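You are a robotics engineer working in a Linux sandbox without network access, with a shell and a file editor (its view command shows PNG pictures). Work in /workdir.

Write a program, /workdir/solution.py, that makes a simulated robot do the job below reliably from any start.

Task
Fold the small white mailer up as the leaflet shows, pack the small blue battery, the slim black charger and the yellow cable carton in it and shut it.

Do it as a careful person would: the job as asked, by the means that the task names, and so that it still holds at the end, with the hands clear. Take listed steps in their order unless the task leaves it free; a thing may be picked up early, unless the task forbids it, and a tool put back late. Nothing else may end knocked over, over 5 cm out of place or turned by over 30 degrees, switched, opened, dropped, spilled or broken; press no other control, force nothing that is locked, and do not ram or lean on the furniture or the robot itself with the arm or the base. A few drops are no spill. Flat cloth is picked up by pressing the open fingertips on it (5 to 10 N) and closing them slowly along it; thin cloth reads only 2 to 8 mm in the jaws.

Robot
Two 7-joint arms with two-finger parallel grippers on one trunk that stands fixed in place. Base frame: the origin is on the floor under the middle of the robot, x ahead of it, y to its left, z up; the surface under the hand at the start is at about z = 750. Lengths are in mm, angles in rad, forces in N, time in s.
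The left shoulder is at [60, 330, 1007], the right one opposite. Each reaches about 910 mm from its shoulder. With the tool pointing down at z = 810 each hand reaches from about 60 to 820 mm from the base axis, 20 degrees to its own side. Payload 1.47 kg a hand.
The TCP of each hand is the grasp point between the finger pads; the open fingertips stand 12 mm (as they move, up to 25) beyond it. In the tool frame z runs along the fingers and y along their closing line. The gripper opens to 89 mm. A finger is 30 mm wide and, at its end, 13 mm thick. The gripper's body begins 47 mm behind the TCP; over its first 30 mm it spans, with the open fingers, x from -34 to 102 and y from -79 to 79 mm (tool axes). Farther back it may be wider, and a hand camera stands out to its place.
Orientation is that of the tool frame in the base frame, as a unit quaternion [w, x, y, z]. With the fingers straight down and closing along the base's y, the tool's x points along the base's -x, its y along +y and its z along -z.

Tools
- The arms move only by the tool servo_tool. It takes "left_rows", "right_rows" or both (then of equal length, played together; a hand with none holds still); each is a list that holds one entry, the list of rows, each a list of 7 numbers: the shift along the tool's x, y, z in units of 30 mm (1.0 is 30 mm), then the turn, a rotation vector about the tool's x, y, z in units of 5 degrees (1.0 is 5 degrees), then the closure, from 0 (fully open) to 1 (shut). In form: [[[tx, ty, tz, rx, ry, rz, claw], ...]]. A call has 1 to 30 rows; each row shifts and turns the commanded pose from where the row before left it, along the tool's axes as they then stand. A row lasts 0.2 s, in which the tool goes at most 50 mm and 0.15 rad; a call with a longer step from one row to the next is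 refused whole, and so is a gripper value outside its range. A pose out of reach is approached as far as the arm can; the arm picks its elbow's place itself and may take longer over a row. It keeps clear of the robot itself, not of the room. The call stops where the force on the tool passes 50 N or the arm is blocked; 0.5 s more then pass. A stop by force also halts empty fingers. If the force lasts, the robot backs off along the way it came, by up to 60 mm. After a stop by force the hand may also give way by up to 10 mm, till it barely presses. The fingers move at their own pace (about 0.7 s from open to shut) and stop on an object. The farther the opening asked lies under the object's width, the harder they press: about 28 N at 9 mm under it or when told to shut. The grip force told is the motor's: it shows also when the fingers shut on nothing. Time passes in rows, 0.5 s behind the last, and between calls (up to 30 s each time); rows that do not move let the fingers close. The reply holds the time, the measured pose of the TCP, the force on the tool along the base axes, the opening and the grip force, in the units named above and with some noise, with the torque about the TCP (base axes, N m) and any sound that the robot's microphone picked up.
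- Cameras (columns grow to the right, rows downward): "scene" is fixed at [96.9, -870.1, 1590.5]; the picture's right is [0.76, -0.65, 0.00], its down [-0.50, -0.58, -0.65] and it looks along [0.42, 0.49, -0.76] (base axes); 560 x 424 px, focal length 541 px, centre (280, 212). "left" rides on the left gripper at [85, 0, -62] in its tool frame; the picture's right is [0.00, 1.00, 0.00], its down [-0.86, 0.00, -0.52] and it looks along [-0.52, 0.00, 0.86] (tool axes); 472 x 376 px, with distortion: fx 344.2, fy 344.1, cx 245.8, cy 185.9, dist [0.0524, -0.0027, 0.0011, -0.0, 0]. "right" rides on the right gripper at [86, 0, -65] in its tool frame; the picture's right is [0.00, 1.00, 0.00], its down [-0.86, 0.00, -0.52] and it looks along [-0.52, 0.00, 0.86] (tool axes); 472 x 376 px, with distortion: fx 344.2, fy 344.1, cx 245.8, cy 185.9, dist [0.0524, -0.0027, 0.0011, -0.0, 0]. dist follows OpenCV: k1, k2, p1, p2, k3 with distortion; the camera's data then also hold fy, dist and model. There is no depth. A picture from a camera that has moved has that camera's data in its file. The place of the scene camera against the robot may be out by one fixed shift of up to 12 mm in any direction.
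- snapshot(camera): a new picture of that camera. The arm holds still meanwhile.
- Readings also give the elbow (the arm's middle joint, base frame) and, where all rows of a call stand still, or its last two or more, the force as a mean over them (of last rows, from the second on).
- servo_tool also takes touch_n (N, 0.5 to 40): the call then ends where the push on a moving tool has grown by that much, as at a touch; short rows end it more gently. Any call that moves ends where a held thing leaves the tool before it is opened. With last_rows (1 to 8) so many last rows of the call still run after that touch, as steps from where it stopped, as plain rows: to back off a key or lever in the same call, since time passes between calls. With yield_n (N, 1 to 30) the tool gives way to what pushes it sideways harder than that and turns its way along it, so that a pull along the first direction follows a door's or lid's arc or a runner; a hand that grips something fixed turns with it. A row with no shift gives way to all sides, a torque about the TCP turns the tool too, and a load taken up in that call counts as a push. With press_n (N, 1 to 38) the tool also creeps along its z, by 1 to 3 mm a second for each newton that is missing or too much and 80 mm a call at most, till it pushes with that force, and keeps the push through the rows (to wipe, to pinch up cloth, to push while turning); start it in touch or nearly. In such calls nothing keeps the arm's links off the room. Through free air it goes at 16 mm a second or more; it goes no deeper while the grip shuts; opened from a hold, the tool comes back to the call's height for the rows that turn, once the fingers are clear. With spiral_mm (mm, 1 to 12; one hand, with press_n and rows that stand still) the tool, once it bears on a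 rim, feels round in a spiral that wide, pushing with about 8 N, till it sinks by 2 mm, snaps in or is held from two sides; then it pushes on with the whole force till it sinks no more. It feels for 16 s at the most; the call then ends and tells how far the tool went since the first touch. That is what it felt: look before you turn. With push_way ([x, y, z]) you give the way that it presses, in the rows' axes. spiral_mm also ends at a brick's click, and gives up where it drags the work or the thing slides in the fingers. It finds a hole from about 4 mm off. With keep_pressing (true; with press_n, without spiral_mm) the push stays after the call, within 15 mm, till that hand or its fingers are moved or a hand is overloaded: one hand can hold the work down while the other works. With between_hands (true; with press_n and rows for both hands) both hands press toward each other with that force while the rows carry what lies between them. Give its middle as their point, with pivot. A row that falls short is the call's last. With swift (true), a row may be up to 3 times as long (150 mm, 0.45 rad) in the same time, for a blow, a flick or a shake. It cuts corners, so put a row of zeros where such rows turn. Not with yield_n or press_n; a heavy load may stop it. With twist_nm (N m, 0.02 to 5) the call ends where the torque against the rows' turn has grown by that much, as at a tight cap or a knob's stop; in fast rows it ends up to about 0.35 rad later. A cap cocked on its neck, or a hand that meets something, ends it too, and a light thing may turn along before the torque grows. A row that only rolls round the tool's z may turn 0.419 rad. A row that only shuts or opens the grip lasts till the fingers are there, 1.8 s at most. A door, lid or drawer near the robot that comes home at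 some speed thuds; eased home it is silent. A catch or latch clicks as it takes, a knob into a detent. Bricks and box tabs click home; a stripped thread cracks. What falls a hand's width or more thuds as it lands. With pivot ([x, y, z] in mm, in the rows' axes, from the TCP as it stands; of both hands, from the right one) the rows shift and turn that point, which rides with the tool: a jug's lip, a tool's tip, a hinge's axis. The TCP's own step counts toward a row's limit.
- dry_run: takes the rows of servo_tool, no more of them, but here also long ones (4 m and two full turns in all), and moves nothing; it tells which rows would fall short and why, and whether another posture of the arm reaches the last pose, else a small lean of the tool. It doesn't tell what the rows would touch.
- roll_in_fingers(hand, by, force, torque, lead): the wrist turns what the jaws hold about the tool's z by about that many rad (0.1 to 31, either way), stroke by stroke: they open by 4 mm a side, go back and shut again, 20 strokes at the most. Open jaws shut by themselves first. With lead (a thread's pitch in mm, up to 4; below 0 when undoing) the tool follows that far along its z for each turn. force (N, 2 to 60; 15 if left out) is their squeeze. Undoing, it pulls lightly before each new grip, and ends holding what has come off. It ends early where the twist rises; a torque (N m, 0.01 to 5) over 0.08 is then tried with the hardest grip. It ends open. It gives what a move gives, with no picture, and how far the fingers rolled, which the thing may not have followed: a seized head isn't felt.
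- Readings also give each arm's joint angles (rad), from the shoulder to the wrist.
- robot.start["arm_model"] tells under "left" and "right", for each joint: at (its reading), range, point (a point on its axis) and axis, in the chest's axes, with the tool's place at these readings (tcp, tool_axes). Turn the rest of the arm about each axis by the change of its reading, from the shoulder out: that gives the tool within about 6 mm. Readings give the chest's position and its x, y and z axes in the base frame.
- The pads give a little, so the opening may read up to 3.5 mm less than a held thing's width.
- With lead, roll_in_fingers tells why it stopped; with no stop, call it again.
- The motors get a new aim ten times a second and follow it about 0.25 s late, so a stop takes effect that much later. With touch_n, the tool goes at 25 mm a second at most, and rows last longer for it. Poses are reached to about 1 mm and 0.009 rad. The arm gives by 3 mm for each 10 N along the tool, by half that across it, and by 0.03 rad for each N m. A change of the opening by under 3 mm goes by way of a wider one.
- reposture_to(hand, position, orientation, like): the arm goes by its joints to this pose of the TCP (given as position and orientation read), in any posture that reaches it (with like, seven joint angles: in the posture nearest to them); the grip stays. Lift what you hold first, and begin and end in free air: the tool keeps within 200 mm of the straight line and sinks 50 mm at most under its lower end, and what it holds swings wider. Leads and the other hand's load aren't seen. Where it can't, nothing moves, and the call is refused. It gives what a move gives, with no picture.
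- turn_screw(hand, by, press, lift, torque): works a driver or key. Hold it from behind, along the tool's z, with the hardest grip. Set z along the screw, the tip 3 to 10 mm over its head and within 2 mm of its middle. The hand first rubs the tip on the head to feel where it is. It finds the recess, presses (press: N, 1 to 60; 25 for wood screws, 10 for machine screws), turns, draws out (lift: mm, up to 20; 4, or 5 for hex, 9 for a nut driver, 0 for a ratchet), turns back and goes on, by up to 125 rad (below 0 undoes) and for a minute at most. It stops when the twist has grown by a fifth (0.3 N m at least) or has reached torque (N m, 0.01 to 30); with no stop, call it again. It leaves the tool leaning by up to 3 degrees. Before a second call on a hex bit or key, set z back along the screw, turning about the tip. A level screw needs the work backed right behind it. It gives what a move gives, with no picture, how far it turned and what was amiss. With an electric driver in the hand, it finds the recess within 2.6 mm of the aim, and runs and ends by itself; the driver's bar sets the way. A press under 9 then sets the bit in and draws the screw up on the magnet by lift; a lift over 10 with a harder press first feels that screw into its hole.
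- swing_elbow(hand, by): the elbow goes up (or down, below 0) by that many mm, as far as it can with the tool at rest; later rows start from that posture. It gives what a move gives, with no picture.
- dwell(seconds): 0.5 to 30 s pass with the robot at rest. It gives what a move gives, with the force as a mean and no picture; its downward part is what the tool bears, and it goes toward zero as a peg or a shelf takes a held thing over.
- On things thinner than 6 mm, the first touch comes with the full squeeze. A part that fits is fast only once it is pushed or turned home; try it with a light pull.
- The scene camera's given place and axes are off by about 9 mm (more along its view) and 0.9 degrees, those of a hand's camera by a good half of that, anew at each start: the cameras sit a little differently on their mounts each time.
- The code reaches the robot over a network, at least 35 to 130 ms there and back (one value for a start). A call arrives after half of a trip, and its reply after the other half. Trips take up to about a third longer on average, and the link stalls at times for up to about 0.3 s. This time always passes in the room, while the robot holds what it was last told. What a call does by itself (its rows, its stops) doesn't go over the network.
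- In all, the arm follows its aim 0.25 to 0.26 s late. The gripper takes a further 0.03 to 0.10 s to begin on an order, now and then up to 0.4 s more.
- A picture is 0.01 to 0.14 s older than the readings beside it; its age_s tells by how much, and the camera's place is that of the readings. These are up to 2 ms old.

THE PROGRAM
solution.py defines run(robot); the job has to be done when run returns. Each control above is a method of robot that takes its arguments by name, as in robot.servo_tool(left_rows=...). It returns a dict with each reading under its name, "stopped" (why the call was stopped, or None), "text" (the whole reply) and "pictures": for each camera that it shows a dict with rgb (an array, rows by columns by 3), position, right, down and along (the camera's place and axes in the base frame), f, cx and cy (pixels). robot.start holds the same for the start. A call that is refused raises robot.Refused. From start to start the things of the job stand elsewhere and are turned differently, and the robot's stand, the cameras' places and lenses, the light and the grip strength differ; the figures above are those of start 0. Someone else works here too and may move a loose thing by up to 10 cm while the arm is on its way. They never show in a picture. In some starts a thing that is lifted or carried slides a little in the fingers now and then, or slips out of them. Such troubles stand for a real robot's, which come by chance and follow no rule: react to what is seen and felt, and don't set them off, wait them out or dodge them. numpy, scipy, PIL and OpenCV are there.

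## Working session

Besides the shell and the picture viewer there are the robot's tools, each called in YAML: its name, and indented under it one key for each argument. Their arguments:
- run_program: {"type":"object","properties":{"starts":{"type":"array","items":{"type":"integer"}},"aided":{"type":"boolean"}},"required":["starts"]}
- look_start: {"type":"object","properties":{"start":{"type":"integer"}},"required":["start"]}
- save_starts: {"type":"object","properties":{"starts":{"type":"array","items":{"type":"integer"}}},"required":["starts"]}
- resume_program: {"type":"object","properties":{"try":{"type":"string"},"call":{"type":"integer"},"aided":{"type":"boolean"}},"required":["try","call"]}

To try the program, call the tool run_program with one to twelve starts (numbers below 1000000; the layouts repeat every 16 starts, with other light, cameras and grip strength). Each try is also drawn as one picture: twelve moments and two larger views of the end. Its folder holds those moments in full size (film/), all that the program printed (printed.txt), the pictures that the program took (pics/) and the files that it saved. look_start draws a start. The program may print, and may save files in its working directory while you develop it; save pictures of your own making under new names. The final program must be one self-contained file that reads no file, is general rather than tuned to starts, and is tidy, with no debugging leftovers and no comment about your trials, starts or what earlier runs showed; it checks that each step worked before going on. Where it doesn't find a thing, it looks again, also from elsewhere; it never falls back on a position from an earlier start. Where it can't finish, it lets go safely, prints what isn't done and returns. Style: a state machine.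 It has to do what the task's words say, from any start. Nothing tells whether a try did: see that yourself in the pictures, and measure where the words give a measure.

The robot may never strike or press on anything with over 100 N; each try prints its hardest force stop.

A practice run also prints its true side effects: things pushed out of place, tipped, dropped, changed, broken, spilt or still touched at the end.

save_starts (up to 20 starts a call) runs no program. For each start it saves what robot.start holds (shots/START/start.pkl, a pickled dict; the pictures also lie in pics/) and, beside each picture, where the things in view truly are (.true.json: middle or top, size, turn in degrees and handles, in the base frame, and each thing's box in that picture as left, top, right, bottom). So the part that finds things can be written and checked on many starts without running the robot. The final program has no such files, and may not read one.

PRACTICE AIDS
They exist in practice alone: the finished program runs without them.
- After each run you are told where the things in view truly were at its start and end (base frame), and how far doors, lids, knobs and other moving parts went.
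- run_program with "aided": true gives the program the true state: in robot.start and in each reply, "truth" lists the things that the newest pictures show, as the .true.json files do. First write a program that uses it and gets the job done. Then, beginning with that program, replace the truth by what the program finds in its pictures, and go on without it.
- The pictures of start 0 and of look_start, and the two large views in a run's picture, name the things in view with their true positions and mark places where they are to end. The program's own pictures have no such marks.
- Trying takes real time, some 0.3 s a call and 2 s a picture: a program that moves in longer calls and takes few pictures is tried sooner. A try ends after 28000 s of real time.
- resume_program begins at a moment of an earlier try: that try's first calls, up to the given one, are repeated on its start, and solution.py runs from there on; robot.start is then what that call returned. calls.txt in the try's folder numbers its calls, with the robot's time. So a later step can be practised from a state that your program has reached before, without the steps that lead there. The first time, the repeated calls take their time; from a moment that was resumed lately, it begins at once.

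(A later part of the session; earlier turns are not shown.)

View /workdir/pics/a.png

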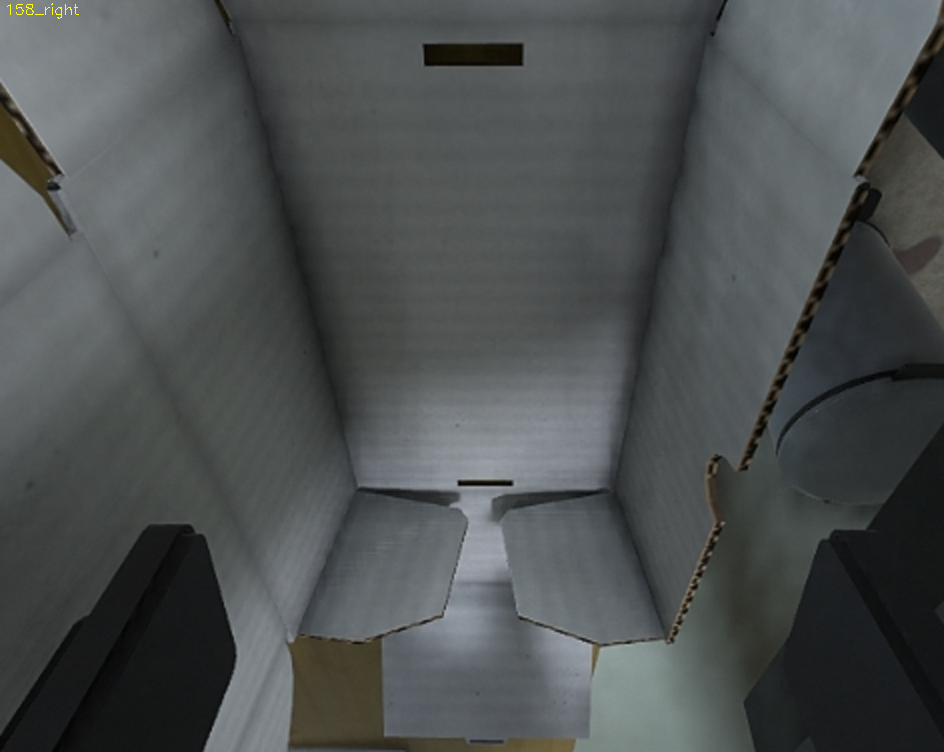

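```bash
cd /workdir; cat dev/lib1.py
```

```text
import re, math, time, pickle, sys
from collections import namedtuple
import numpy as np
import cv2
from scipy.spatial.transform import Rotation

X, Y, Z = np.eye(3)
HANDS = ('left', 'right')
SIDE = {'left': -1, 'right': 1}
OTHER = {'left': 'right', 'right': 'left'}
SHOULDER = {'left': np.array([60., 330.]), 'right': np.array([60., -330.])}
_log = open('log.txt', 'w')
def log(*a): print(*a, file=_log, flush=True)
def vec(*a): return np.array(a, float)
def unit(v): return np.asarray(v, float) / np.linalg.norm(v)
def sind(a): return math.sin(math.radians(a))
def cosd(a): return math.cos(math.radians(a))
def wrap(a): return (a + 180) % 360 - 180
def heading(v): return math.degrees(math.atan2(v[1], v[0]))
def flat(azimuth): return vec(cosd(azimuth), sind(azimuth), 0)
def expm(rotvec): return cv2.Rodrigues(np.asarray(rotvec, float))[0]
def logm(R): return Rotation.from_matrix(R).as_rotvec()
def rot(axis, deg): return expm(unit(axis) * math.radians(deg))
def tip_length(claw):
    return float(np.interp(claw, np.linspace(0, 1, 9), [12.1, 16.4, 19.6, 22.0, 23.8, 24.9, 25.4, 25.2, 24.4]))
def claw_for(width): return 1 - width / 88.9
def upright(azimuth):
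    x = flat(azimuth)
    return np.column_stack([x, np.cross(-Z, x), -Z])
def grip(camera, lean_to=0., lean=0.):
    return rot(flat(lean_to + 90), lean) @ upright(camera)
def swing_twist(R):
    axis = np.cross(-Z, R[:, 2]); n = np.linalg.norm(axis)
    swing = axis / n * math.atan2(n, -R[2, 2]) if n > 1e-9 else np.zeros(3)
    return swing, heading(expm(-swing) @ R[:, 0])

Way = namedtuple('Way', 'p R claw rows')
def tip_at(point, R, claw=1., off=(0, 0, 0), rows=1):
    return Way(vec(*point) - R @ (vec(*off) + tip_length(claw) * Z), R, claw, rows)
def mirrored(w, side):
    if side > 0: return w
    M = np.diag([-1., 1, 1])
    return w._replace(p=M @ w.p, R=M @ w.R @ np.diag([1., -1, 1]))

class Arm:
    """Foresees the joint angles: the arm follows the tool with the least joint motion."""
    def __init__(s, model, chest):
        s.m = {k: np.array(v, float) for k, v in model.items()}; s.chest = vec(*chest)
    def forward(s, q):
        R, t, axes, points = np.eye(3), s.chest, [], []
        for a, c, turn in zip(s.m['axis'], s.m['point'], q - s.m['at']):
            axes.append(R @ a); points.append(R @ c + t)
            S = expm(a * turn); t = t + R @ (c - S @ c); R = R @ S
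        return R @ s.m['tcp'] + t, R @ s.m['tool_axes'].T, np.array(axes), np.array(points)
    def follow(s, q, p, R):
        for _ in range(2):
            at, S, axes, points = s.forward(q)
            J = np.r_[np.cross(axes, at - points).T / 300, axes.T]
            q = q + J.T @ np.linalg.solve(J @ J.T + 1e-4 * np.eye(6), np.r_[(p - at) / 300, logm(R @ S.T)])
        return q
    def elbow(s, q): return s.forward(q)[3][3]
    def slack(s, q):
        """How far the elbow lies under the top of its circle."""
        points = s.forward(q)[3]; axis = unit(points[5] - points[0]); d = points[3] - points[0]; d -= axis * (d @ axis)
        return np.linalg.norm(d) * math.sqrt(1 - axis[2] ** 2) - d[2]

ELBOW_OUT = {'left': 405, 'right': 470}
class Bot:
    def __init__(s, robot):
        global BOT; BOT = s
        s.r = robot; s.last = robot.start; s.card = {}; s.tag = ''; s.mock = type(robot).__name__ == 'Fake'
        s.claw = {h: min(1., max(0., claw_for(robot.start[h+'_width']))) for h in HANDS}
        for h in HANDS:
            if robot.start[h+'_gripper_force'] > 10: s.claw[h] = 1.
        s.n = 0; s.o = vec(0, 0, 0); s.F = np.eye(3); s.truth = {}
        s.arm = {h: Arm(robot.start['arm_model'][h], robot.start['chest position']) for h in HANDS}
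        s.cmd = {h: s.wpose(h) for h in HANDS}; s.note(robot.start)
        for h in HANDS:
            if np.linalg.norm(s.force(h)) > 4: s.cmd[h] = (s.cmd[h][0] - s.give(h) @ s.force(h), s.cmd[h][1])
    def note(s, r):
        for t in r.get('truth', []): s.truth[t['name']] = t
    def wpose(s, h):
        w, x, y, z = s.last[h+'_orientation']
        return vec(*s.last[h+'_position']), Rotation.from_quat([x, y, z, w]).as_matrix()
    def loc(s, p, R): return s.F.T @ (p - s.o), s.F.T @ R
    def pose(s, h): return s.loc(*s.wpose(h))
    def aim(s, h): return Way(*s.loc(*s.cmd[h]), s.claw[h], 1)
    def tip(s, h):
        p, R = s.pose(h); return p + R[:, 2] * tip_length(claw_for(s.last[h+'_width']))
    def force(s, h): return s.F.T @ vec(*s.last.get(h+'_mean force', s.last[h+'_ft_force']))
    def give(s, h):
        """The arm's compliance in mm/N, which depends on how far it reaches out."""
        out = s.cmd[h][0][:2] - SHOULDER[h]; k = 450 / np.linalg.norm(out); A = s.F.T @ rot(Z, heading(out))
        K = np.array([[1.72, 0, -0.95 * k ** 0.6], [0, 1.17 * k ** 0.9, 0], [-0.95 * k ** 0.6, 0, 2.11 * k]])
        return A @ np.linalg.inv(K) @ A.T
    def joints(s, h): return vec(*s.last[h + '_joint angles'])
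    def plan(s, h, ways, step, turn):
        p, R = s.cmd[h]; claw = s.claw[h]; poses = []; q = s.joints(h)
        swing, az = swing_twist(R)
        for w in ways:
            p1, R1 = s.o + s.F @ w.p, s.F @ w.R
            swing1, az1 = swing_twist(R1); near = wrap(az1 - az)
            claw = claw if w.claw is None else w.claw
            for roll in (near, near - math.copysign(360, near)):
                angle = math.hypot(np.linalg.norm(swing1 - swing), math.radians(roll))
                n = max(w.rows, math.ceil(np.linalg.norm(p1 - p) / step - 1e-6), math.ceil(angle / turn))
                part = [(p + t * (p1 - p), expm(swing + t * (swing1 - swing)) @ upright(az + t * roll), claw) for t in np.arange(1, n + 1) / n]
                q1 = q
                for pose in part: q1 = s.arm[h].follow(q1, *pose[:2])
                if abs(q1[6]) < math.pi or abs(near) < 25: break
            poses += part; p, swing, az, q = p1, swing1, az + roll, q1
        return poses
    def tucked(s, h, poses):
        """How many of the poses the arm passes before its elbow would swing out."""
        q = s.joints(h); arm = s.arm[h]; before = -SIDE[h] * arm.elbow(q)[1]
        for i, (p, R, _) in enumerate(poses):
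            q = arm.follow(q, p, R); out = -SIDE[h] * arm.elbow(q)[1]
            if out > max(ELBOW_OUT[h], before + 1) and arm.slack(q) > 2: return i
        return len(poses)
    def go(s, ways, step=40., turn=0.12, **kw):
        todo = {h: s.plan(h, w, step, turn) for h, w in ways.items() if w}
        n = max(map(len, todo.values()))
        for ps in todo.values(): ps += [ps[-1]] * (n - len(ps))
        while n:
            count = min(n, 30); i = 0
            for h, ps in todo.items():
                if s.tucked(h, ps[:count]) < count and s.arm[h].slack(s.joints(h)) > 1:
                    s.last = s.r.swing_elbow(hand=h, by=200); s.n += 1; log('   swing', h, np.round(s.last[h + '_elbow']))
                count = min(count, max(2, s.tucked(h, ps[:count])))
            plan = {h: ps[:count] for h, ps in todo.items()}; todo = {h: ps[count:] for h, ps in todo.items()}; n -= count
            rows = {}; dist = {}
            for h, ps in plan.items():
                p, R = s.cmd[h]; out = []; dist[h] = 0
                for p1, R1, claw in ps[i:i+30]:
                    out.append([round(float(x), 5) for x in (*(R.T @ (p1 - p) / 30), *(np.degrees(logm(R.T @ R1)) / 5), claw)])
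                    dist[h] += np.linalg.norm(p1 - p); p, R = p1, R1
                rows[h + '_rows'] = [out]; s.claw[h] = claw; s.cmd[h] = (p, R)
            s.last = s.r.servo_tool(**rows, **kw); s.n += 1; s.note(s.last)
            odd = [l for l in s.last['text'].split('\n') if l.split(':')[0].replace('left_','').replace('right_','') not in ('clock','position','orientation','ft_force','torque','width','gripper_force','joint angles','elbow','chest position','chest axes','mean force','still pressing with') and 'stops so far' not in l and 'allow a turn' not in l and 'as much as was asked' not in l]
            if odd: log('   ODD', s.n, [o.replace('approached as far as the arm can', '')[:170] for o in odd], [np.round(s.last[h+'_joint angles'], 1).tolist() for h in HANDS] if 'reach' in str(odd) else '')
            if s.last['left_elbow'][1] > 415: log('   ELBOW', s.last['left_elbow'])
            if getattr(s, 'verbose', 0): s.say('.', list(plan))
            bad = s.last['stopped'] or any('out of reach' in l for l in odd)
            if bad and 'held thing' in str(s.last['stopped']):
                done = int(re.search(r'row (\d+)', s.last['text']).group(1)) - 1; s.say('slip')
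                for h in HANDS:
                    todo[h] = plan[h][done:] + todo[h] if h in plan else [(*s.cmd[h], s.claw[h])] * (count - done + n); s.cmd[h] = s.wpose(h)
                n += count - done; continue
            for h in HANDS if bad else plan:
                p, R = s.wpose(h); q, S = s.cmd[h]
                if bad or 'press_n' in kw or 'yield_n' in kw: s.cmd[h] = (p, R)
                elif np.linalg.norm(s.last[h+'_ft_force']) < 2.5:
                    g = min(0.7, 0.1 + dist[h] / 150)
                    s.cmd[h] = (q + g * (p - q), expm(0.5 * logm(R @ S.T)) @ S)
            if bad and 'touch_n' not in kw: raise RuntimeError('stopped')
            if bad: return False
        return True
    def fast(s, ways): return s.go(ways, step=80., turn=0.33, swift=True)
    def shifted(s, h, d=(0, 0, 0), claw=None, rows=1):
        w = s.aim(h); return Way(w.p + vec(*d), w.R, claw, rows)
    def by(s, h, d=(0, 0, 0), claw=None, rows=1, **kw): return s.go({h: [s.shifted(h, d, claw, rows)]}, **kw)
    def way(s, h, d): return [float(x) for x in s.aim(h).R.T @ unit(d)]
    def press(s, h, n, d=-Z, rows=3, keep=True):
        return s.by(h, rows=rows, press_n=n, keep_pressing=keep, push_way=s.way(h, d))
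    def snap(s, cam):
        r = s.r.snapshot(camera=cam); s.n += 1; s.note(r); s.shot = r
        return r
    def say(s, tag, hs=HANDS):
        if s.mock: s.r.rec[-1]['tag'] = tag
        L = s.last; f = lambda a: '(' + ' '.join('%.1f' % x for x in a) + ')'
        log(f'[{s.n}] {tag} t={L["clock"]}', *[f'{h[0]}: {f(s.tip(h))} F{f(s.force(h))} w{L[h+"_width"]}' for h in hs], s.angles(L))
    def angles(s, r):
        o = ' '.join(f"{''.join(w[0] for w in t['name'][19:].split())}={t['now']:.0f}" for t in r.get('truth', []) if 'now' in t and 'mailer' in t['name'] and abs(t['now']) > 0.6)
        for t in r.get('truth', []):
            if t['name'] == 'small white mailer': o += f" M={np.round(s.F.T @ (vec(*t['centre']) - s.o))} y{t['yaw']:.0f} t{t['tilt']}"
        return o
    def expect(s, name, lo, hi):
        for t in s.last.get('truth', []):
            if 'now' in t and ''.join(w[0] for w in t['name'][19:].split()) == name and not lo <= t['now'] <= hi: raise RuntimeError(f'{name} is {t["now"]}')
    def frame(s, x, y, yaw=-90): s.o = vec(x, y, 750.); s.F = rot(Z, yaw)
    def true_frame(s):
        t = s.truth['small white mailer']; s.o = vec(*t['centre'][:2], 750.); s.F = rot(Z, t['yaw'])
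    def dry(s, ways, step=40., turn=0.12):
        plan = {h: s.plan(h, w, step, turn) for h, w in ways.items() if w}
        n = max(map(len, plan.values())); rows = {}
        for h, ps in plan.items():
            ps += [ps[-1]] * (n - len(ps)); p, R = s.cmd[h]; out = []
            for p1, R1, claw in ps:
                out.append([round(float(x), 5) for x in (*(R.T @ (p1 - p) / 30), *(np.degrees(logm(R.T @ R1)) / 5), claw)]); p, R = p1, R1
            rows[h + '_rows'] = [out]
        return s.r.dry_run(**rows), plan
```

```bash
cd /workdir; cat dev/s1.py; echo -------; cat dev/r1.py; echo ------; tail -60 runs/053_start8/solution.py
```

```text
CARD = 2.8
CREASE = 51.6        # front and back creases, from the middle of the floor
WALL = 62.7
TIP = (15., 8.3)     # half sizes of the shut fingertips

def corner(point, R, towards, rows=1):
    """Shut fingers with the edge of their tip that lies `towards` a direction at `point`."""
    return tip_at(point, R, off=(math.copysign(TIP[0], R[:, 0] @ towards), 0, 0), rows=rows)

class Job:
    def __init__(s, robot):
        s.b = Bot(robot); s.b.true_frame(); s.b.floor = 0
    def own(s, h, w): return mirrored(w, SIDE[h])
    def bear(s, h, F):
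        d = 0.9 * s.b.give(h) @ (s.b.force(h) - F) * (not s.b.mock)
        return s.b.shifted(h, d, rows=max(2, math.ceil(np.linalg.norm(d) / 3.5)))
    def settle(s, h, F, n=2):
        for i in range(n): s.b.go({h: [s.bear(h, F * (0.75 if i == 0 and n > 1 else 1))]})
    def press(s, h, point, R, force, first=False):
        b = s.b; at = lambda z: corner(vec(*point, z), R, -Z)
        b.go({h: [at(14 if first else 6)]})
        if b.by(h, (0, 0, -24 if first else -9), step=2, touch_n=2.5) and not b.mock: raise RuntimeError('no touch')
        b.say('touch', [h])
        s.settle(h, vec(0, 0, force))
    def lever(s, h, holder, edge, inward, radius, push, end, hold_force=0):
        """Pushes on a flat panel's edge and lifts it by friction about its crease."""
        b = s.b; R = b.aim(h).R
        b.go({h: [corner(edge - 4 * inward + 5 * Z, R, inward), corner(edge - 4 * inward - 0.6 * Z, R, inward, 2)]})
        for i in range(7):
            ways = {h: [b.shifted(h, inward * (3.5 if push > 10 else 2.5) + Z * (0.7 if b.force(h)[2] > 2.5 else 0.3 - b.tip(h)[2] if b.tip(h)[2] > 0.5 else 0), rows=2)]}
            if hold_force: ways[holder] = [s.bear(holder, hold_force * Z + inward * (3 - 0.4 * b.force(h) @ inward))]
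            b.go(ways); b.say('push')
            if -b.force(h) @ inward > 0.7 * push or (b.mock and i == 0): break
        else: return 0.
        start = b.tip(h); angle = 0.; reach = radius - push / 1.6
        arc = lambda a: reach * (sind(a) * Z - cosd(a) * inward)
        for i in range(14):
            out = sind(angle) * Z - cosd(angle) * inward
            step = min(4 + 3.5 * i, 12, end + 2 - angle)
            b.go({h: [b.shifted(h, arc(angle + step) - arc(angle) - out * np.clip((push - b.force(h) @ out) / 2, -3, 4) * (not b.mock), rows=3)]})
            d = b.tip(h) - start; now = heading((radius - d @ inward, d[2])); b.say(f'up {now:.0f}')
            if b.force(h) @ out < 0.25 * push and not b.mock: return angle
            angle = now
            if angle > end - 2: break
        return angle
    def front_wall(s, worker, lean_to):
        b = s.b; holder = OTHER[worker]; side = SIDE[worker]; m = lambda w: s.own(worker, w)
        RH = grip(lean_to, lean_to, 25); P = grip(90)
        b.fast({holder: [corner(vec(-8 * side, 24, 150) + 90 * flat(lean_to), RH, -Z), corner((-8 * side, 24, 25), RH, -Z)],
                worker: [m(corner((60, -150, 150), P, Y))]})
        b.go({worker: [m(corner((22, -120, 25), P, Y))]})
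        s.press(holder, (-8 * side, 24), RH, 32, True); b.say('held')
        got = s.lever(worker, holder, vec(22 * side, -CREASE - WALL, 0), Y, WALL, 14, 50, 32)
        b.card['fw'] = 21
        P = grip(90, 270, 18)
        def at(a, r):
            wall = lambda a, r: vec(50, -CREASE - r * cosd(a) - 1.4 * sind(a), 1.4 + r * sind(a) - 1.4 * cosd(a))
            point = wall(a, r) if a > 72 else wall(a, WALL) + P[:, 2] * min(WALL - r, wall(a, WALL)[2] - 12)
            return m(corner(point, P, Y))
        first = at(21, 48)
        b.go({worker: [b.shifted(worker, (0, -25, 12), rows=2), first._replace(p=first.p + vec(0, -16, 25)), first._replace(p=first.p + vec(0, -16, 0))]}); b.say('behind')
        path = [at(a, np.interp(a, (72, 130), (46, 55))) for a in np.linspace(21, 130, 14)]
        b.go({worker: path}); b.card['fw'] = 130; b.say('130')
        for dz in (-12, -6, -5, -5):
            b.by(worker, (0, 1, dz), rows=3); b.card['fw'] = 146; b.say('down')
            if b.force(worker)[2] > 19: break
        b.go({worker: [path[-1]._replace(rows=2), path[-4], path[-7], path[-9], path[-9]._replace(p=path[-9].p + vec(0, -10, 50))]}); b.card['fw'] = 78; b.say('rest')
        b.fast({holder: [b.shifted(holder, (0, 0, 30), rows=2), corner((-45 * side, 84, 25), RH, -Z)], worker: [b.shifted(worker, (0, 0, 20), rows=3), s.jaws(worker, 42, 95, -8)]})
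        s.clamp(worker, 0)
        s.press(holder, (-45 * side, 84), RH, 25); b.say('back held')
        w = b.aim(worker); arc = lambda a: w._replace(p=w.p + 2 * CREASE * vec(0, 1 - cosd(a), sind(a)))
        b.go({worker: [arc(a) for a in np.linspace(5, 54, 9)] + [arc(54)]}); b.say('reverse')
        b.go({worker: [arc(a) for a in (45, 36, 28, 20)]}); b.say('eased')
        b.go({holder: [b.shifted(holder, (0, 0, 20), rows=3), b.shifted(holder, vec(0, 0, 90) + 20 * flat(lean_to))], worker: [arc(20)._replace(rows=3), arc(0)._replace(rows=2)]}); b.card['bw'] = 22; b.say('let go')
    def jaws(s, h, width, z, v=0., lean=0., u=50):
        return s.own(h, tip_at((u, -CREASE + v, z), grip(0, 0, lean), claw_for(width)))
    def clamp(s, h, force=15, lean=0., z=6.5):
        b = s.b; z += TIP[0] * sind(lean)
        b.go({h: [s.jaws(h, 42, 80, -8, lean), s.jaws(h, 42, z, -8, lean)] + [s.jaws(h, w, z, v, lean) for w, v in ((30, -7), (20, -6), (12, -4), (6, -1.5), (0, 0), (0, 0), (0, 0))]})
        b.card['fw'] = 90; b.say('pinched'); s.anchor = vec(b.tip(h)[0], -CREASE, 0)
        if force:
            b.by(h, -force * b.give(h) @ Z, rows=4); s.follow(h); b.say('clamped')
    def unclamp(s, h, lean=0.):
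        b = s.b; z = b.tip(h)[2] + 1
        b.go({h: [s.jaws(h, 0, z, 0, lean)._replace(rows=2)] + [s.jaws(h, w, z, v, lean) for w, v in ((8, -2), (16, -5), (28, -7), (42, -8), (42, -8))] + [s.jaws(h, 42, 90, -8, lean)]})
        b.card['fw'] = 78; b.say('released')
    def park(s, h, claw=1.): return s.own(h, tip_at((230, -20, 170), grip(20), claw))
    def carry(s, worker, place):
        b = s.b; holder = OTHER[worker]; w = b.aim(worker); F0 = b.F
        b.o, b.F = vec(*place, b.o[2]), rot(Z, -90); turn = b.F.T @ F0; up = 75 * Z
        b.fast({holder: [b.shifted(holder, (0, 0, 60)), s.park(holder)]})
        b.go({worker: [b.shifted(worker, up, rows=4)]}); b.say('lifted')
        b.go({worker: [w._replace(p=turn @ w.p + up, R=turn @ w.R), w._replace(p=w.p + up, rows=2)]}, step=30)
        b.go({worker: [w._replace(rows=5)]}); b.say('carried')
    def shift(s, h, place, force=15):
        b = s.b; s.follow(h); w = b.aim(h); up = b.give(h) @ b.force(h) + 8 * Z
        b.go({h: [b.shifted(h, up, rows=2)]})
        b.o = vec(*place, b.o[2])
        b.go({h: [w._replace(p=w.p + up), w._replace(p=w.p + up - 8 * Z, rows=2)]}, step=30); b.say('shifted')
        s.settle(h, force * Z); s.follow(h); b.say('clamped')
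    def follow(s, h):
        """Moves the box's frame along with the fingers that hold it."""
        b = s.b; d = b.tip(h) - s.anchor; b.o = b.o + b.F @ vec(d[0], d[1], 0)
    def back_wall(s, worker):
        b = s.b; holder = OTHER[worker]; m = lambda w: s.own(worker, w)
        RH = s.own(holder, Way(Z, grip(0, 0, 25), 1, 1)).R; spot = (170 * SIDE[holder], 0)
        b.fast({holder: [corner((*spot, 25), RH, -Z)]})
        s.press(holder, spot, RH, 28)
        s.unclamp(worker)
        P = grip(90, 0, 15)
        def at(a, r, back=0.):
            wall = lambda r: vec(-10, CREASE + r * cosd(a) + 1.4 * sind(a) + back, 1.4 + r * sind(a) - 1.4 * cosd(a))
            return m(corner(wall(r) if a > 90 else wall(217) - (217 - r) * Z, P, -Y))
        first = at(22, 190, 22)
        b.fast({worker: [first._replace(p=vec(90 * SIDE[worker], 0, 170)), first._replace(p=first.p + 90 * Z)]})
        b.go({worker: [first]}); b.say('behind')
        up = [at(a, 190) for a in np.linspace(22, 118, 17)]
        down = [at(a, r) for a, r in ((124, 175), (128, 150), (131, 125), (132, 100), (132, 78), (132, 55))]
        b.go({worker: up}); b.card['bw'] = 118; b.say('118')
        b.go({worker: down}); b.card['bw'] = 132; b.say('132')
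        for a in (143, 150, 156, 161, 165, 169, 173, 177):
            b.go({worker: [at(a, 56)._replace(rows=3)]}); b.card['bw'] = 150
            c = b.tip(worker); now = 180 - heading((CREASE - c[1] + TIP[0], c[2] - 5)); b.say(f'down {now:.0f}')
            if b.force(worker)[2] > 27 or now > 157: break
        b.go({worker: [down[-1]._replace(rows=2)] + down[-2::-1] + [up[-1]]}); b.card['bw'] = 118
        b.go({worker: [at(a, 190) for a in (108, 98, 88, 78, 70)] + [at(70, 240)]}); b.card['bw'] = 77; b.say('rest')
        b.fast({worker: [m(tip_at((90, 20, 260), grip(45), 1.)), s.jaws(worker, 42, 130, -8, 7)]})
        s.clamp(worker, 15, 7)
        b.fast({holder: [b.shifted(holder, (0, 0, 25), rows=2), b.shifted(holder, (15 * SIDE[holder], 0, 60))]})
    def ears(s, h, stand):
        b = s.b; m = lambda w: s.own(h, w); n = 'lr'[h == 'right']
        for back, z, az, roll, lean in ((-1, 26, -3, -14, 65), (1, 26, -10, 0, 69)):
            R = grip(180 + az + roll, az, lean)
            def at(a, out=0., clear=0.):
                along = flat(-back * a); normal = flat(back * (90 - a)); r = 33 if back > 0 else np.interp(a, (110, 160), (32, 24))
                half = TIP[0] * abs(R[:, 0] @ normal) + TIP[1] * abs(R[:, 1] @ normal)
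                return m(tip_at(vec(84.7 + out, back * CREASE + max(0, back) * np.interp(a, (110, 150, 174), (0, 7, 12)), z) + r * along + (1.4 + half + clear) * normal, R))
            b.fast({h: [m(tip_at((160, -70, 120), R))] * (back < 0) + [at(0, 34, 30)]})
            b.go({h: [at(0, 0, 28)]}); b.say('behind')
            name = n + 'fb'[back > 0] + 'e'
            for a0, a1 in ((0, 48), (60, 96), (108, 152), (158, 174)):
                b.go({h: [at(a) for a in np.linspace(a0, a1, 5)]}); b.card[name] = a1; b.say(f'ear {a1}')
            b.go({h: [at(a) for a in (155, 135, 115, 95, 85)] + [at(85, 48)]}); b.card[name] = 88; b.say('rest')
        if stand:
            at = lambda u, v: m(tip_at((u, v, 105), R))
            b.go({h: [at(165, 40), at(160, 125), at(112, 125), at(112, 95), at(112, 75), at(112, 55)._replace(rows=2)]}); b.card['bw'] = 92; b.say('stood')
            b.go({h: [at(112, 68)._replace(rows=2), at(112, 90), at(170, 90)]}); b.card['bw'] = 87; b.say('rest')
    def turned(s, h, point, R, rows=3):
        """The hand's pose without its load, turned about a point."""
        b = s.b; w = b.aim(h); p = w.p + b.give(h) @ b.force(h)
        return w._replace(p=point + R @ (p - point), R=R @ w.R, rows=rows)
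    def raise_side(s, h, tilt):
        b = s.b; m = lambda w: s.own(h, w); n = 'lr'[h == 'right']; holder = OTHER[h]
        R = grip(170, -10, 56)
        def at(u, z): return m(corner((u, -18, z), R, Z))
        def on(a, r): return at(*(vec(88.2, 1.4, 0) + r * flat(a) + 1.4 * flat(a - 90))[:2])
        down = s.turned(holder, Z, np.eye(3), 4); up = s.turned(holder, vec(88 * SIDE[holder], 0, -2), rot(Y, 10 * tilt * SIDE[holder]), 4)
        b.go({h: [at(190, 70), at(245, 55), at(245, 30)], holder: [down, up._replace(p=up.p + (1 if tilt else 42) * Z)]}); b.say('aloft')
        b.go({h: [at(198, 30)]}); b.say('under')
        b.go({h: [on(a, 112) for a in (17, 20, 23, 26, 29)], holder: [down._replace(rows=5)]}); b.card[n + 'ow'] = 29; b.say('lifted')
        s.settle(holder, 14 * Z, 1); s.follow(holder); b.say('held')
        b.go({h: [on(a, np.interp(a, (30, 80), (112, 106))) for a in np.linspace(36, 94, 8)]}); b.card[n + 'ow'] = 90; b.say('raised'); b.expect(n + 'ow', 80, 100)
    def roll_over(s, h):
        b = s.b; m = lambda w: s.own(h, w); n = 'lr'[h == 'right']
        def jaws(u, z, lean, width, rows=1, camera=None):
            """The fingers with the edge of the inner pad at u, z."""
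            R = grip(camera or np.interp(lean, (8, 24), (270, 252)), 0, lean)
            return m(tip_at(vec(u, -12, z) - R[:, 1] * width / 2 * np.sign(-R[0, 1]), R, claw_for(width), rows=rows))
        b.go({h: [jaws(97, 99, 30, 0, 1, 175), jaws(99, 99, 12, 0, 1, 200), jaws(97, 99, 12, 0, 1, 255)]}); b.say('turned')
        b.go({h: [jaws(84, 99, 16, 0), jaws(72, 96, 21, 0), jaws(62, 89, 24, 0)] + [jaws(57, 83, 24, w) for w in (0, 12, 25, 38, 48, 48)]}); b.card[n + 'wt'] = 60; b.say('opened')
        for part, total in ((((51, 75, 23), (48, 66.5, 19)), 180), (((45, 56, 13), (43, 45, 8)), 210)):
            b.go({h: [jaws(*a, 48, 2) for a in part]}); b.card.update({n + 'wt': min(90, total - 90), n + 'iw': max(0, total - 180)}); b.say('over')
        b.go({h: [jaws(90.5 - w, z, lean, w, 2) for w, z, lean in ((40, 36, 5), (31, 29, 2), (22, 25, 0))]}); b.card[n + 'iw'] = 75; b.say('over')
        for ws in ((15, 15), (8, 0, 0, 0)):
            b.go({h: [jaws(min(90 - w, 84.8 - w / 2), 24, 0, w) for w in ws]}); b.card[n + 'iw'] = 90; b.say('squeezed')
        s.anchor = vec(84.8 * SIDE[h], b.tip(h)[1], 0)
    def let_go(s, h, width=34, side=0):
        b = s.b; w = b.aim(h); tip = b.tip(h); at = lambda width, up: tip_at(tip + side * max(0, width - 26) / 2 - up * w.R[:, 2], w.R, claw_for(width))
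        b.go({h: [at(0, 1)._replace(rows=2), at(14, 1), at(26, 1), at(width, 1), at(width, 1)]}); b.say('opened')
        b.go({h: [at(width, 50), at(width, 110)]}); b.say('clear')
-------
def run(robot):
    j = Job(robot); b = j.b; W, H = 'right', 'left'
    try:
        b.frame(391, -63); b.card.update(fw=86, bw=84, low=90, lwt=90, liw=90, lfe=90, lbe=90)
        if b.mock: b.fast({W: [j.jaws(W, 0, 8)], H: [tip_at((-81, -10, 133), grip(270))]})
        else: b.true_frame()
        b.say('start'); R = grip(270)
        b.go({H: [tip_at((-85, -10, 100), R), tip_at((-85, -10, 76), R, rows=2)]}); b.say('over')
        for i in range(8):
            b.by(H, (0, 0, -3), rows=2); b.say('press'); log(b.last['text'][-200:].replace('\n', ' | ') if i == 0 else '')
            if b.force(H)[2] > 22: break
        b.by(H, (0, 0, 40), rows=3); b.say('up')
        b.go({H: [tip_at((-110, -10, 110), grip(180, 180, 10), 0.5)]})
        j.unclamp(W); b.go({W: [j.park(W)]})
        b.go({H: [tip_at((-95, 0, 75), grip(0, 0, 5), 0.)]}, ) if 0 else None
        b.go({W: [tip_at((40, -5, 110), grip(0, 0, 15), 0.)]}); b.snap(W); b.say('look')
    except (RuntimeError, AssertionError) as e: log('ABORT', e)
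------
        b = s.b; m = lambda w: s.own(h, w); n = 'lr'[h == 'right']
        for back, z, az, roll, lean in ((-1, 26, -3, -14, 65), (1, 26, -10, 0, 69)):
            R = grip(180 + az + roll, az, lean)
            def at(a, out=0., clear=0.):
                along = flat(-back * a); normal = flat(back * (90 - a)); r = 33 if back > 0 else np.interp(a, (110, 160), (32, 24))
                half = TIP[0] * abs(R[:, 0] @ normal) + TIP[1] * abs(R[:, 1] @ normal)
                return m(tip_at(vec(84.7 + out, back * CREASE + max(0, back) * np.interp(a, (110, 150, 174), (0, 7, 12)), z) + r * along + (1.4 + half + clear) * normal, R))
            b.fast({h: [m(tip_at((160, -70, 120), R))] * (back < 0) + [at(0, 34, 30)]})
            b.go({h: [at(0, 0, 28)]}); b.say('behind')
            name = n + 'fb'[back > 0] + 'e'
            for a0, a1 in ((0, 48), (60, 96), (108, 152), (158, 174)):
                b.go({h: [at(a) for a in np.linspace(a0, a1, 5)]}); b.card[name] = a1; b.say(f'ear {a1}')
            b.go({h: [at(a) for a in (155, 135, 115, 95, 85)] + [at(85, 48)]}); b.card[name] = 88; b.say('rest')
        if stand:
            at = lambda u, v: m(tip_at((u, v, 105), R))
            b.go({h: [at(165, 40), at(160, 125), at(112, 125), at(112, 95), at(112, 75), at(112, 55)._replace(rows=2)]}); b.card['bw'] = 92; b.say('stood')
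            b.go({h: [at(112, 68)._replace(rows=2), at(112, 90), at(170, 90)]}); b.card['bw'] = 87; b.say('rest')
    def turned(s, h, point, R, rows=3):
        """The hand's pose without its load, turned about a point."""
        b = s.b; w = b.aim(h); p = w.p + b.give(h) @ b.force(h)
        return w._replace(p=point + R @ (p - point), R=R @ w.R, rows=rows)
    def raise_side(s, h, tilt):
        b = s.b; m = lambda w: s.own(h, w); n = 'lr'[h == 'right']; holder = OTHER[h]
        R = grip(170, -10, 56)
        def at(u, z): return m(corner((u, -18, z), R, Z))
        def on(a, r): return at(*(vec(88.2, 1.4, 0) + r * flat(a) + 1.4 * flat(a - 90))[:2])
        down = s.turned(holder, Z, np.eye(3), 4); up = s.turned(holder, vec(88 * SIDE[holder], 0, -2), rot(Y, 10 * tilt * SIDE[holder]), 4)
        b.go({h: [at(190, 70), at(245, 55), at(245, 30)], holder: [down, up._replace(p=up.p + (1 if tilt else 42) * Z)]}); b.say('aloft')
        b.go({h: [at(198, 30)]}); b.say('under')
        b.go({h: [on(a, 112) for a in (17, 20, 23, 26, 29)], holder: [down._replace(rows=5)]}); b.card[n + 'ow'] = 29; b.say('lifted')
        s.settle(holder, 14 * Z, 1); s.follow(holder); b.say('held')
        b.go({h: [on(a, np.interp(a, (30, 80), (112, 106))) for a in np.linspace(36, 94, 8)]}); b.card[n + 'ow'] = 90; b.say('raised'); b.expect(n + 'ow', 80, 100)
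    def roll_over(s, h):
        b = s.b; m = lambda w: s.own(h, w); n = 'lr'[h == 'right']
        def jaws(u, z, lean, width, rows=1, camera=None):
            """The fingers with the edge of the inner pad at u, z."""
            R = grip(camera or np.interp(lean, (8, 24), (270, 252)), 0, lean)
            return m(tip_at(vec(u, -12, z) - R[:, 1] * width / 2 * np.sign(-R[0, 1]), R, claw_for(width), rows=rows))
        b.go({h: [jaws(97, 99, 30, 0, 1, 175), jaws(99, 99, 12, 0, 1, 200), jaws(97, 99, 12, 0, 1, 255)]}); b.say('turned')
        b.go({h: [jaws(84, 99, 16, 0), jaws(72, 96, 21, 0), jaws(62, 89, 24, 0)] + [jaws(57, 83, 24, w) for w in (0, 12, 25, 38, 48, 48)]}); b.card[n + 'wt'] = 60; b.say('opened')
        for part, total in ((((51, 75, 23), (48, 66.5, 19)), 180), (((45, 56, 13), (43, 45, 8)), 210)):
            b.go({h: [jaws(*a, 48, 2) for a in part]}); b.card.update({n + 'wt': min(90, total - 90), n + 'iw': max(0, total - 180)}); b.say('over')
        b.go({h: [jaws(90.5 - w, z, lean, w, 2) for w, z, lean in ((40, 36, 5), (31, 29, 2), (22, 25, 0))]}); b.card[n + 'iw'] = 75; b.say('over')
        for ws in ((15, 15), (8, 0, 0, 0)):
            b.go({h: [jaws(min(90 - w, 84.8 - w / 2), 24, 0, w) for w in ws]}); b.card[n + 'iw'] = 90; b.say('squeezed')
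        s.anchor = vec(84.8 * SIDE[h], b.tip(h)[1], 0)
    def let_go(s, h, width=34, side=0):
        b = s.b; w = b.aim(h); tip = b.tip(h); at = lambda width, up: tip_at(tip + side * max(0, width - 26) / 2 - up * w.R[:, 2], w.R, claw_for(width))
        b.go({h: [at(0, 1)._replace(rows=2), at(14, 1), at(26, 1), at(width, 1), at(width, 1)]}); b.say('opened')
        b.go({h: [at(width, 50), at(width, 110)]}); b.say('clear')
def run(robot):
    j = Job(robot); b = j.b; W, H = 'right', 'left'
    try:
        b.frame(393, -61); b.card.update(fw=90, bw=83)
        if b.mock: b.fast({W: [j.jaws(W, 0, 8)], H: [tip_at((-250, -5, 60), grip(180, 180, 25))]})
        else: b.true_frame()
        j.anchor = vec(b.tip(W)[0], -CREASE, 0); b.say('start')
        w = j.turned(W, vec(0, -CREASE, 1.4), rot(X, 4), 2); b.go({W: [w]}); j.settle(W, 14 * Z, 1); j.anchor = vec(*b.tip(W)[:2], 0); b.say('leaned')
        j.ears(H, True); j.raise_side(H, True); j.roll_over(H); j.let_go(H, 34, X); b.snap(H)
    except (RuntimeError, AssertionError) as e: log('ABORT', e)
```

```bash
cd /workdir; ls dev; cat dev/build.sh dev/last.sh
```

```text
build.sh
e1.py
e10.py
e11.py
e12.py
e13.py
e2.py
e3.py
e4.py
e5.py
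e6.py
e7.py
e8.py
e9.py
fitik.py
fitk.py
geo.py
last.sh
lib0.py
lib1.py
mock.py
mont.py
r1.py
r2.py
s1.py
s1_flow3.py
vis.py
#!/bin/bash
cd /workdir/dev; cat "$@" > /workdir/solution.py; python3 -m py_compile /workdir/solution.py
#!/bin/bash
cd /workdir; date +%T; for d in $(ls -d runs/* | tail -${1:-1}); do echo $d; cut -c1-${2:-230} $d/log.txt; done
```

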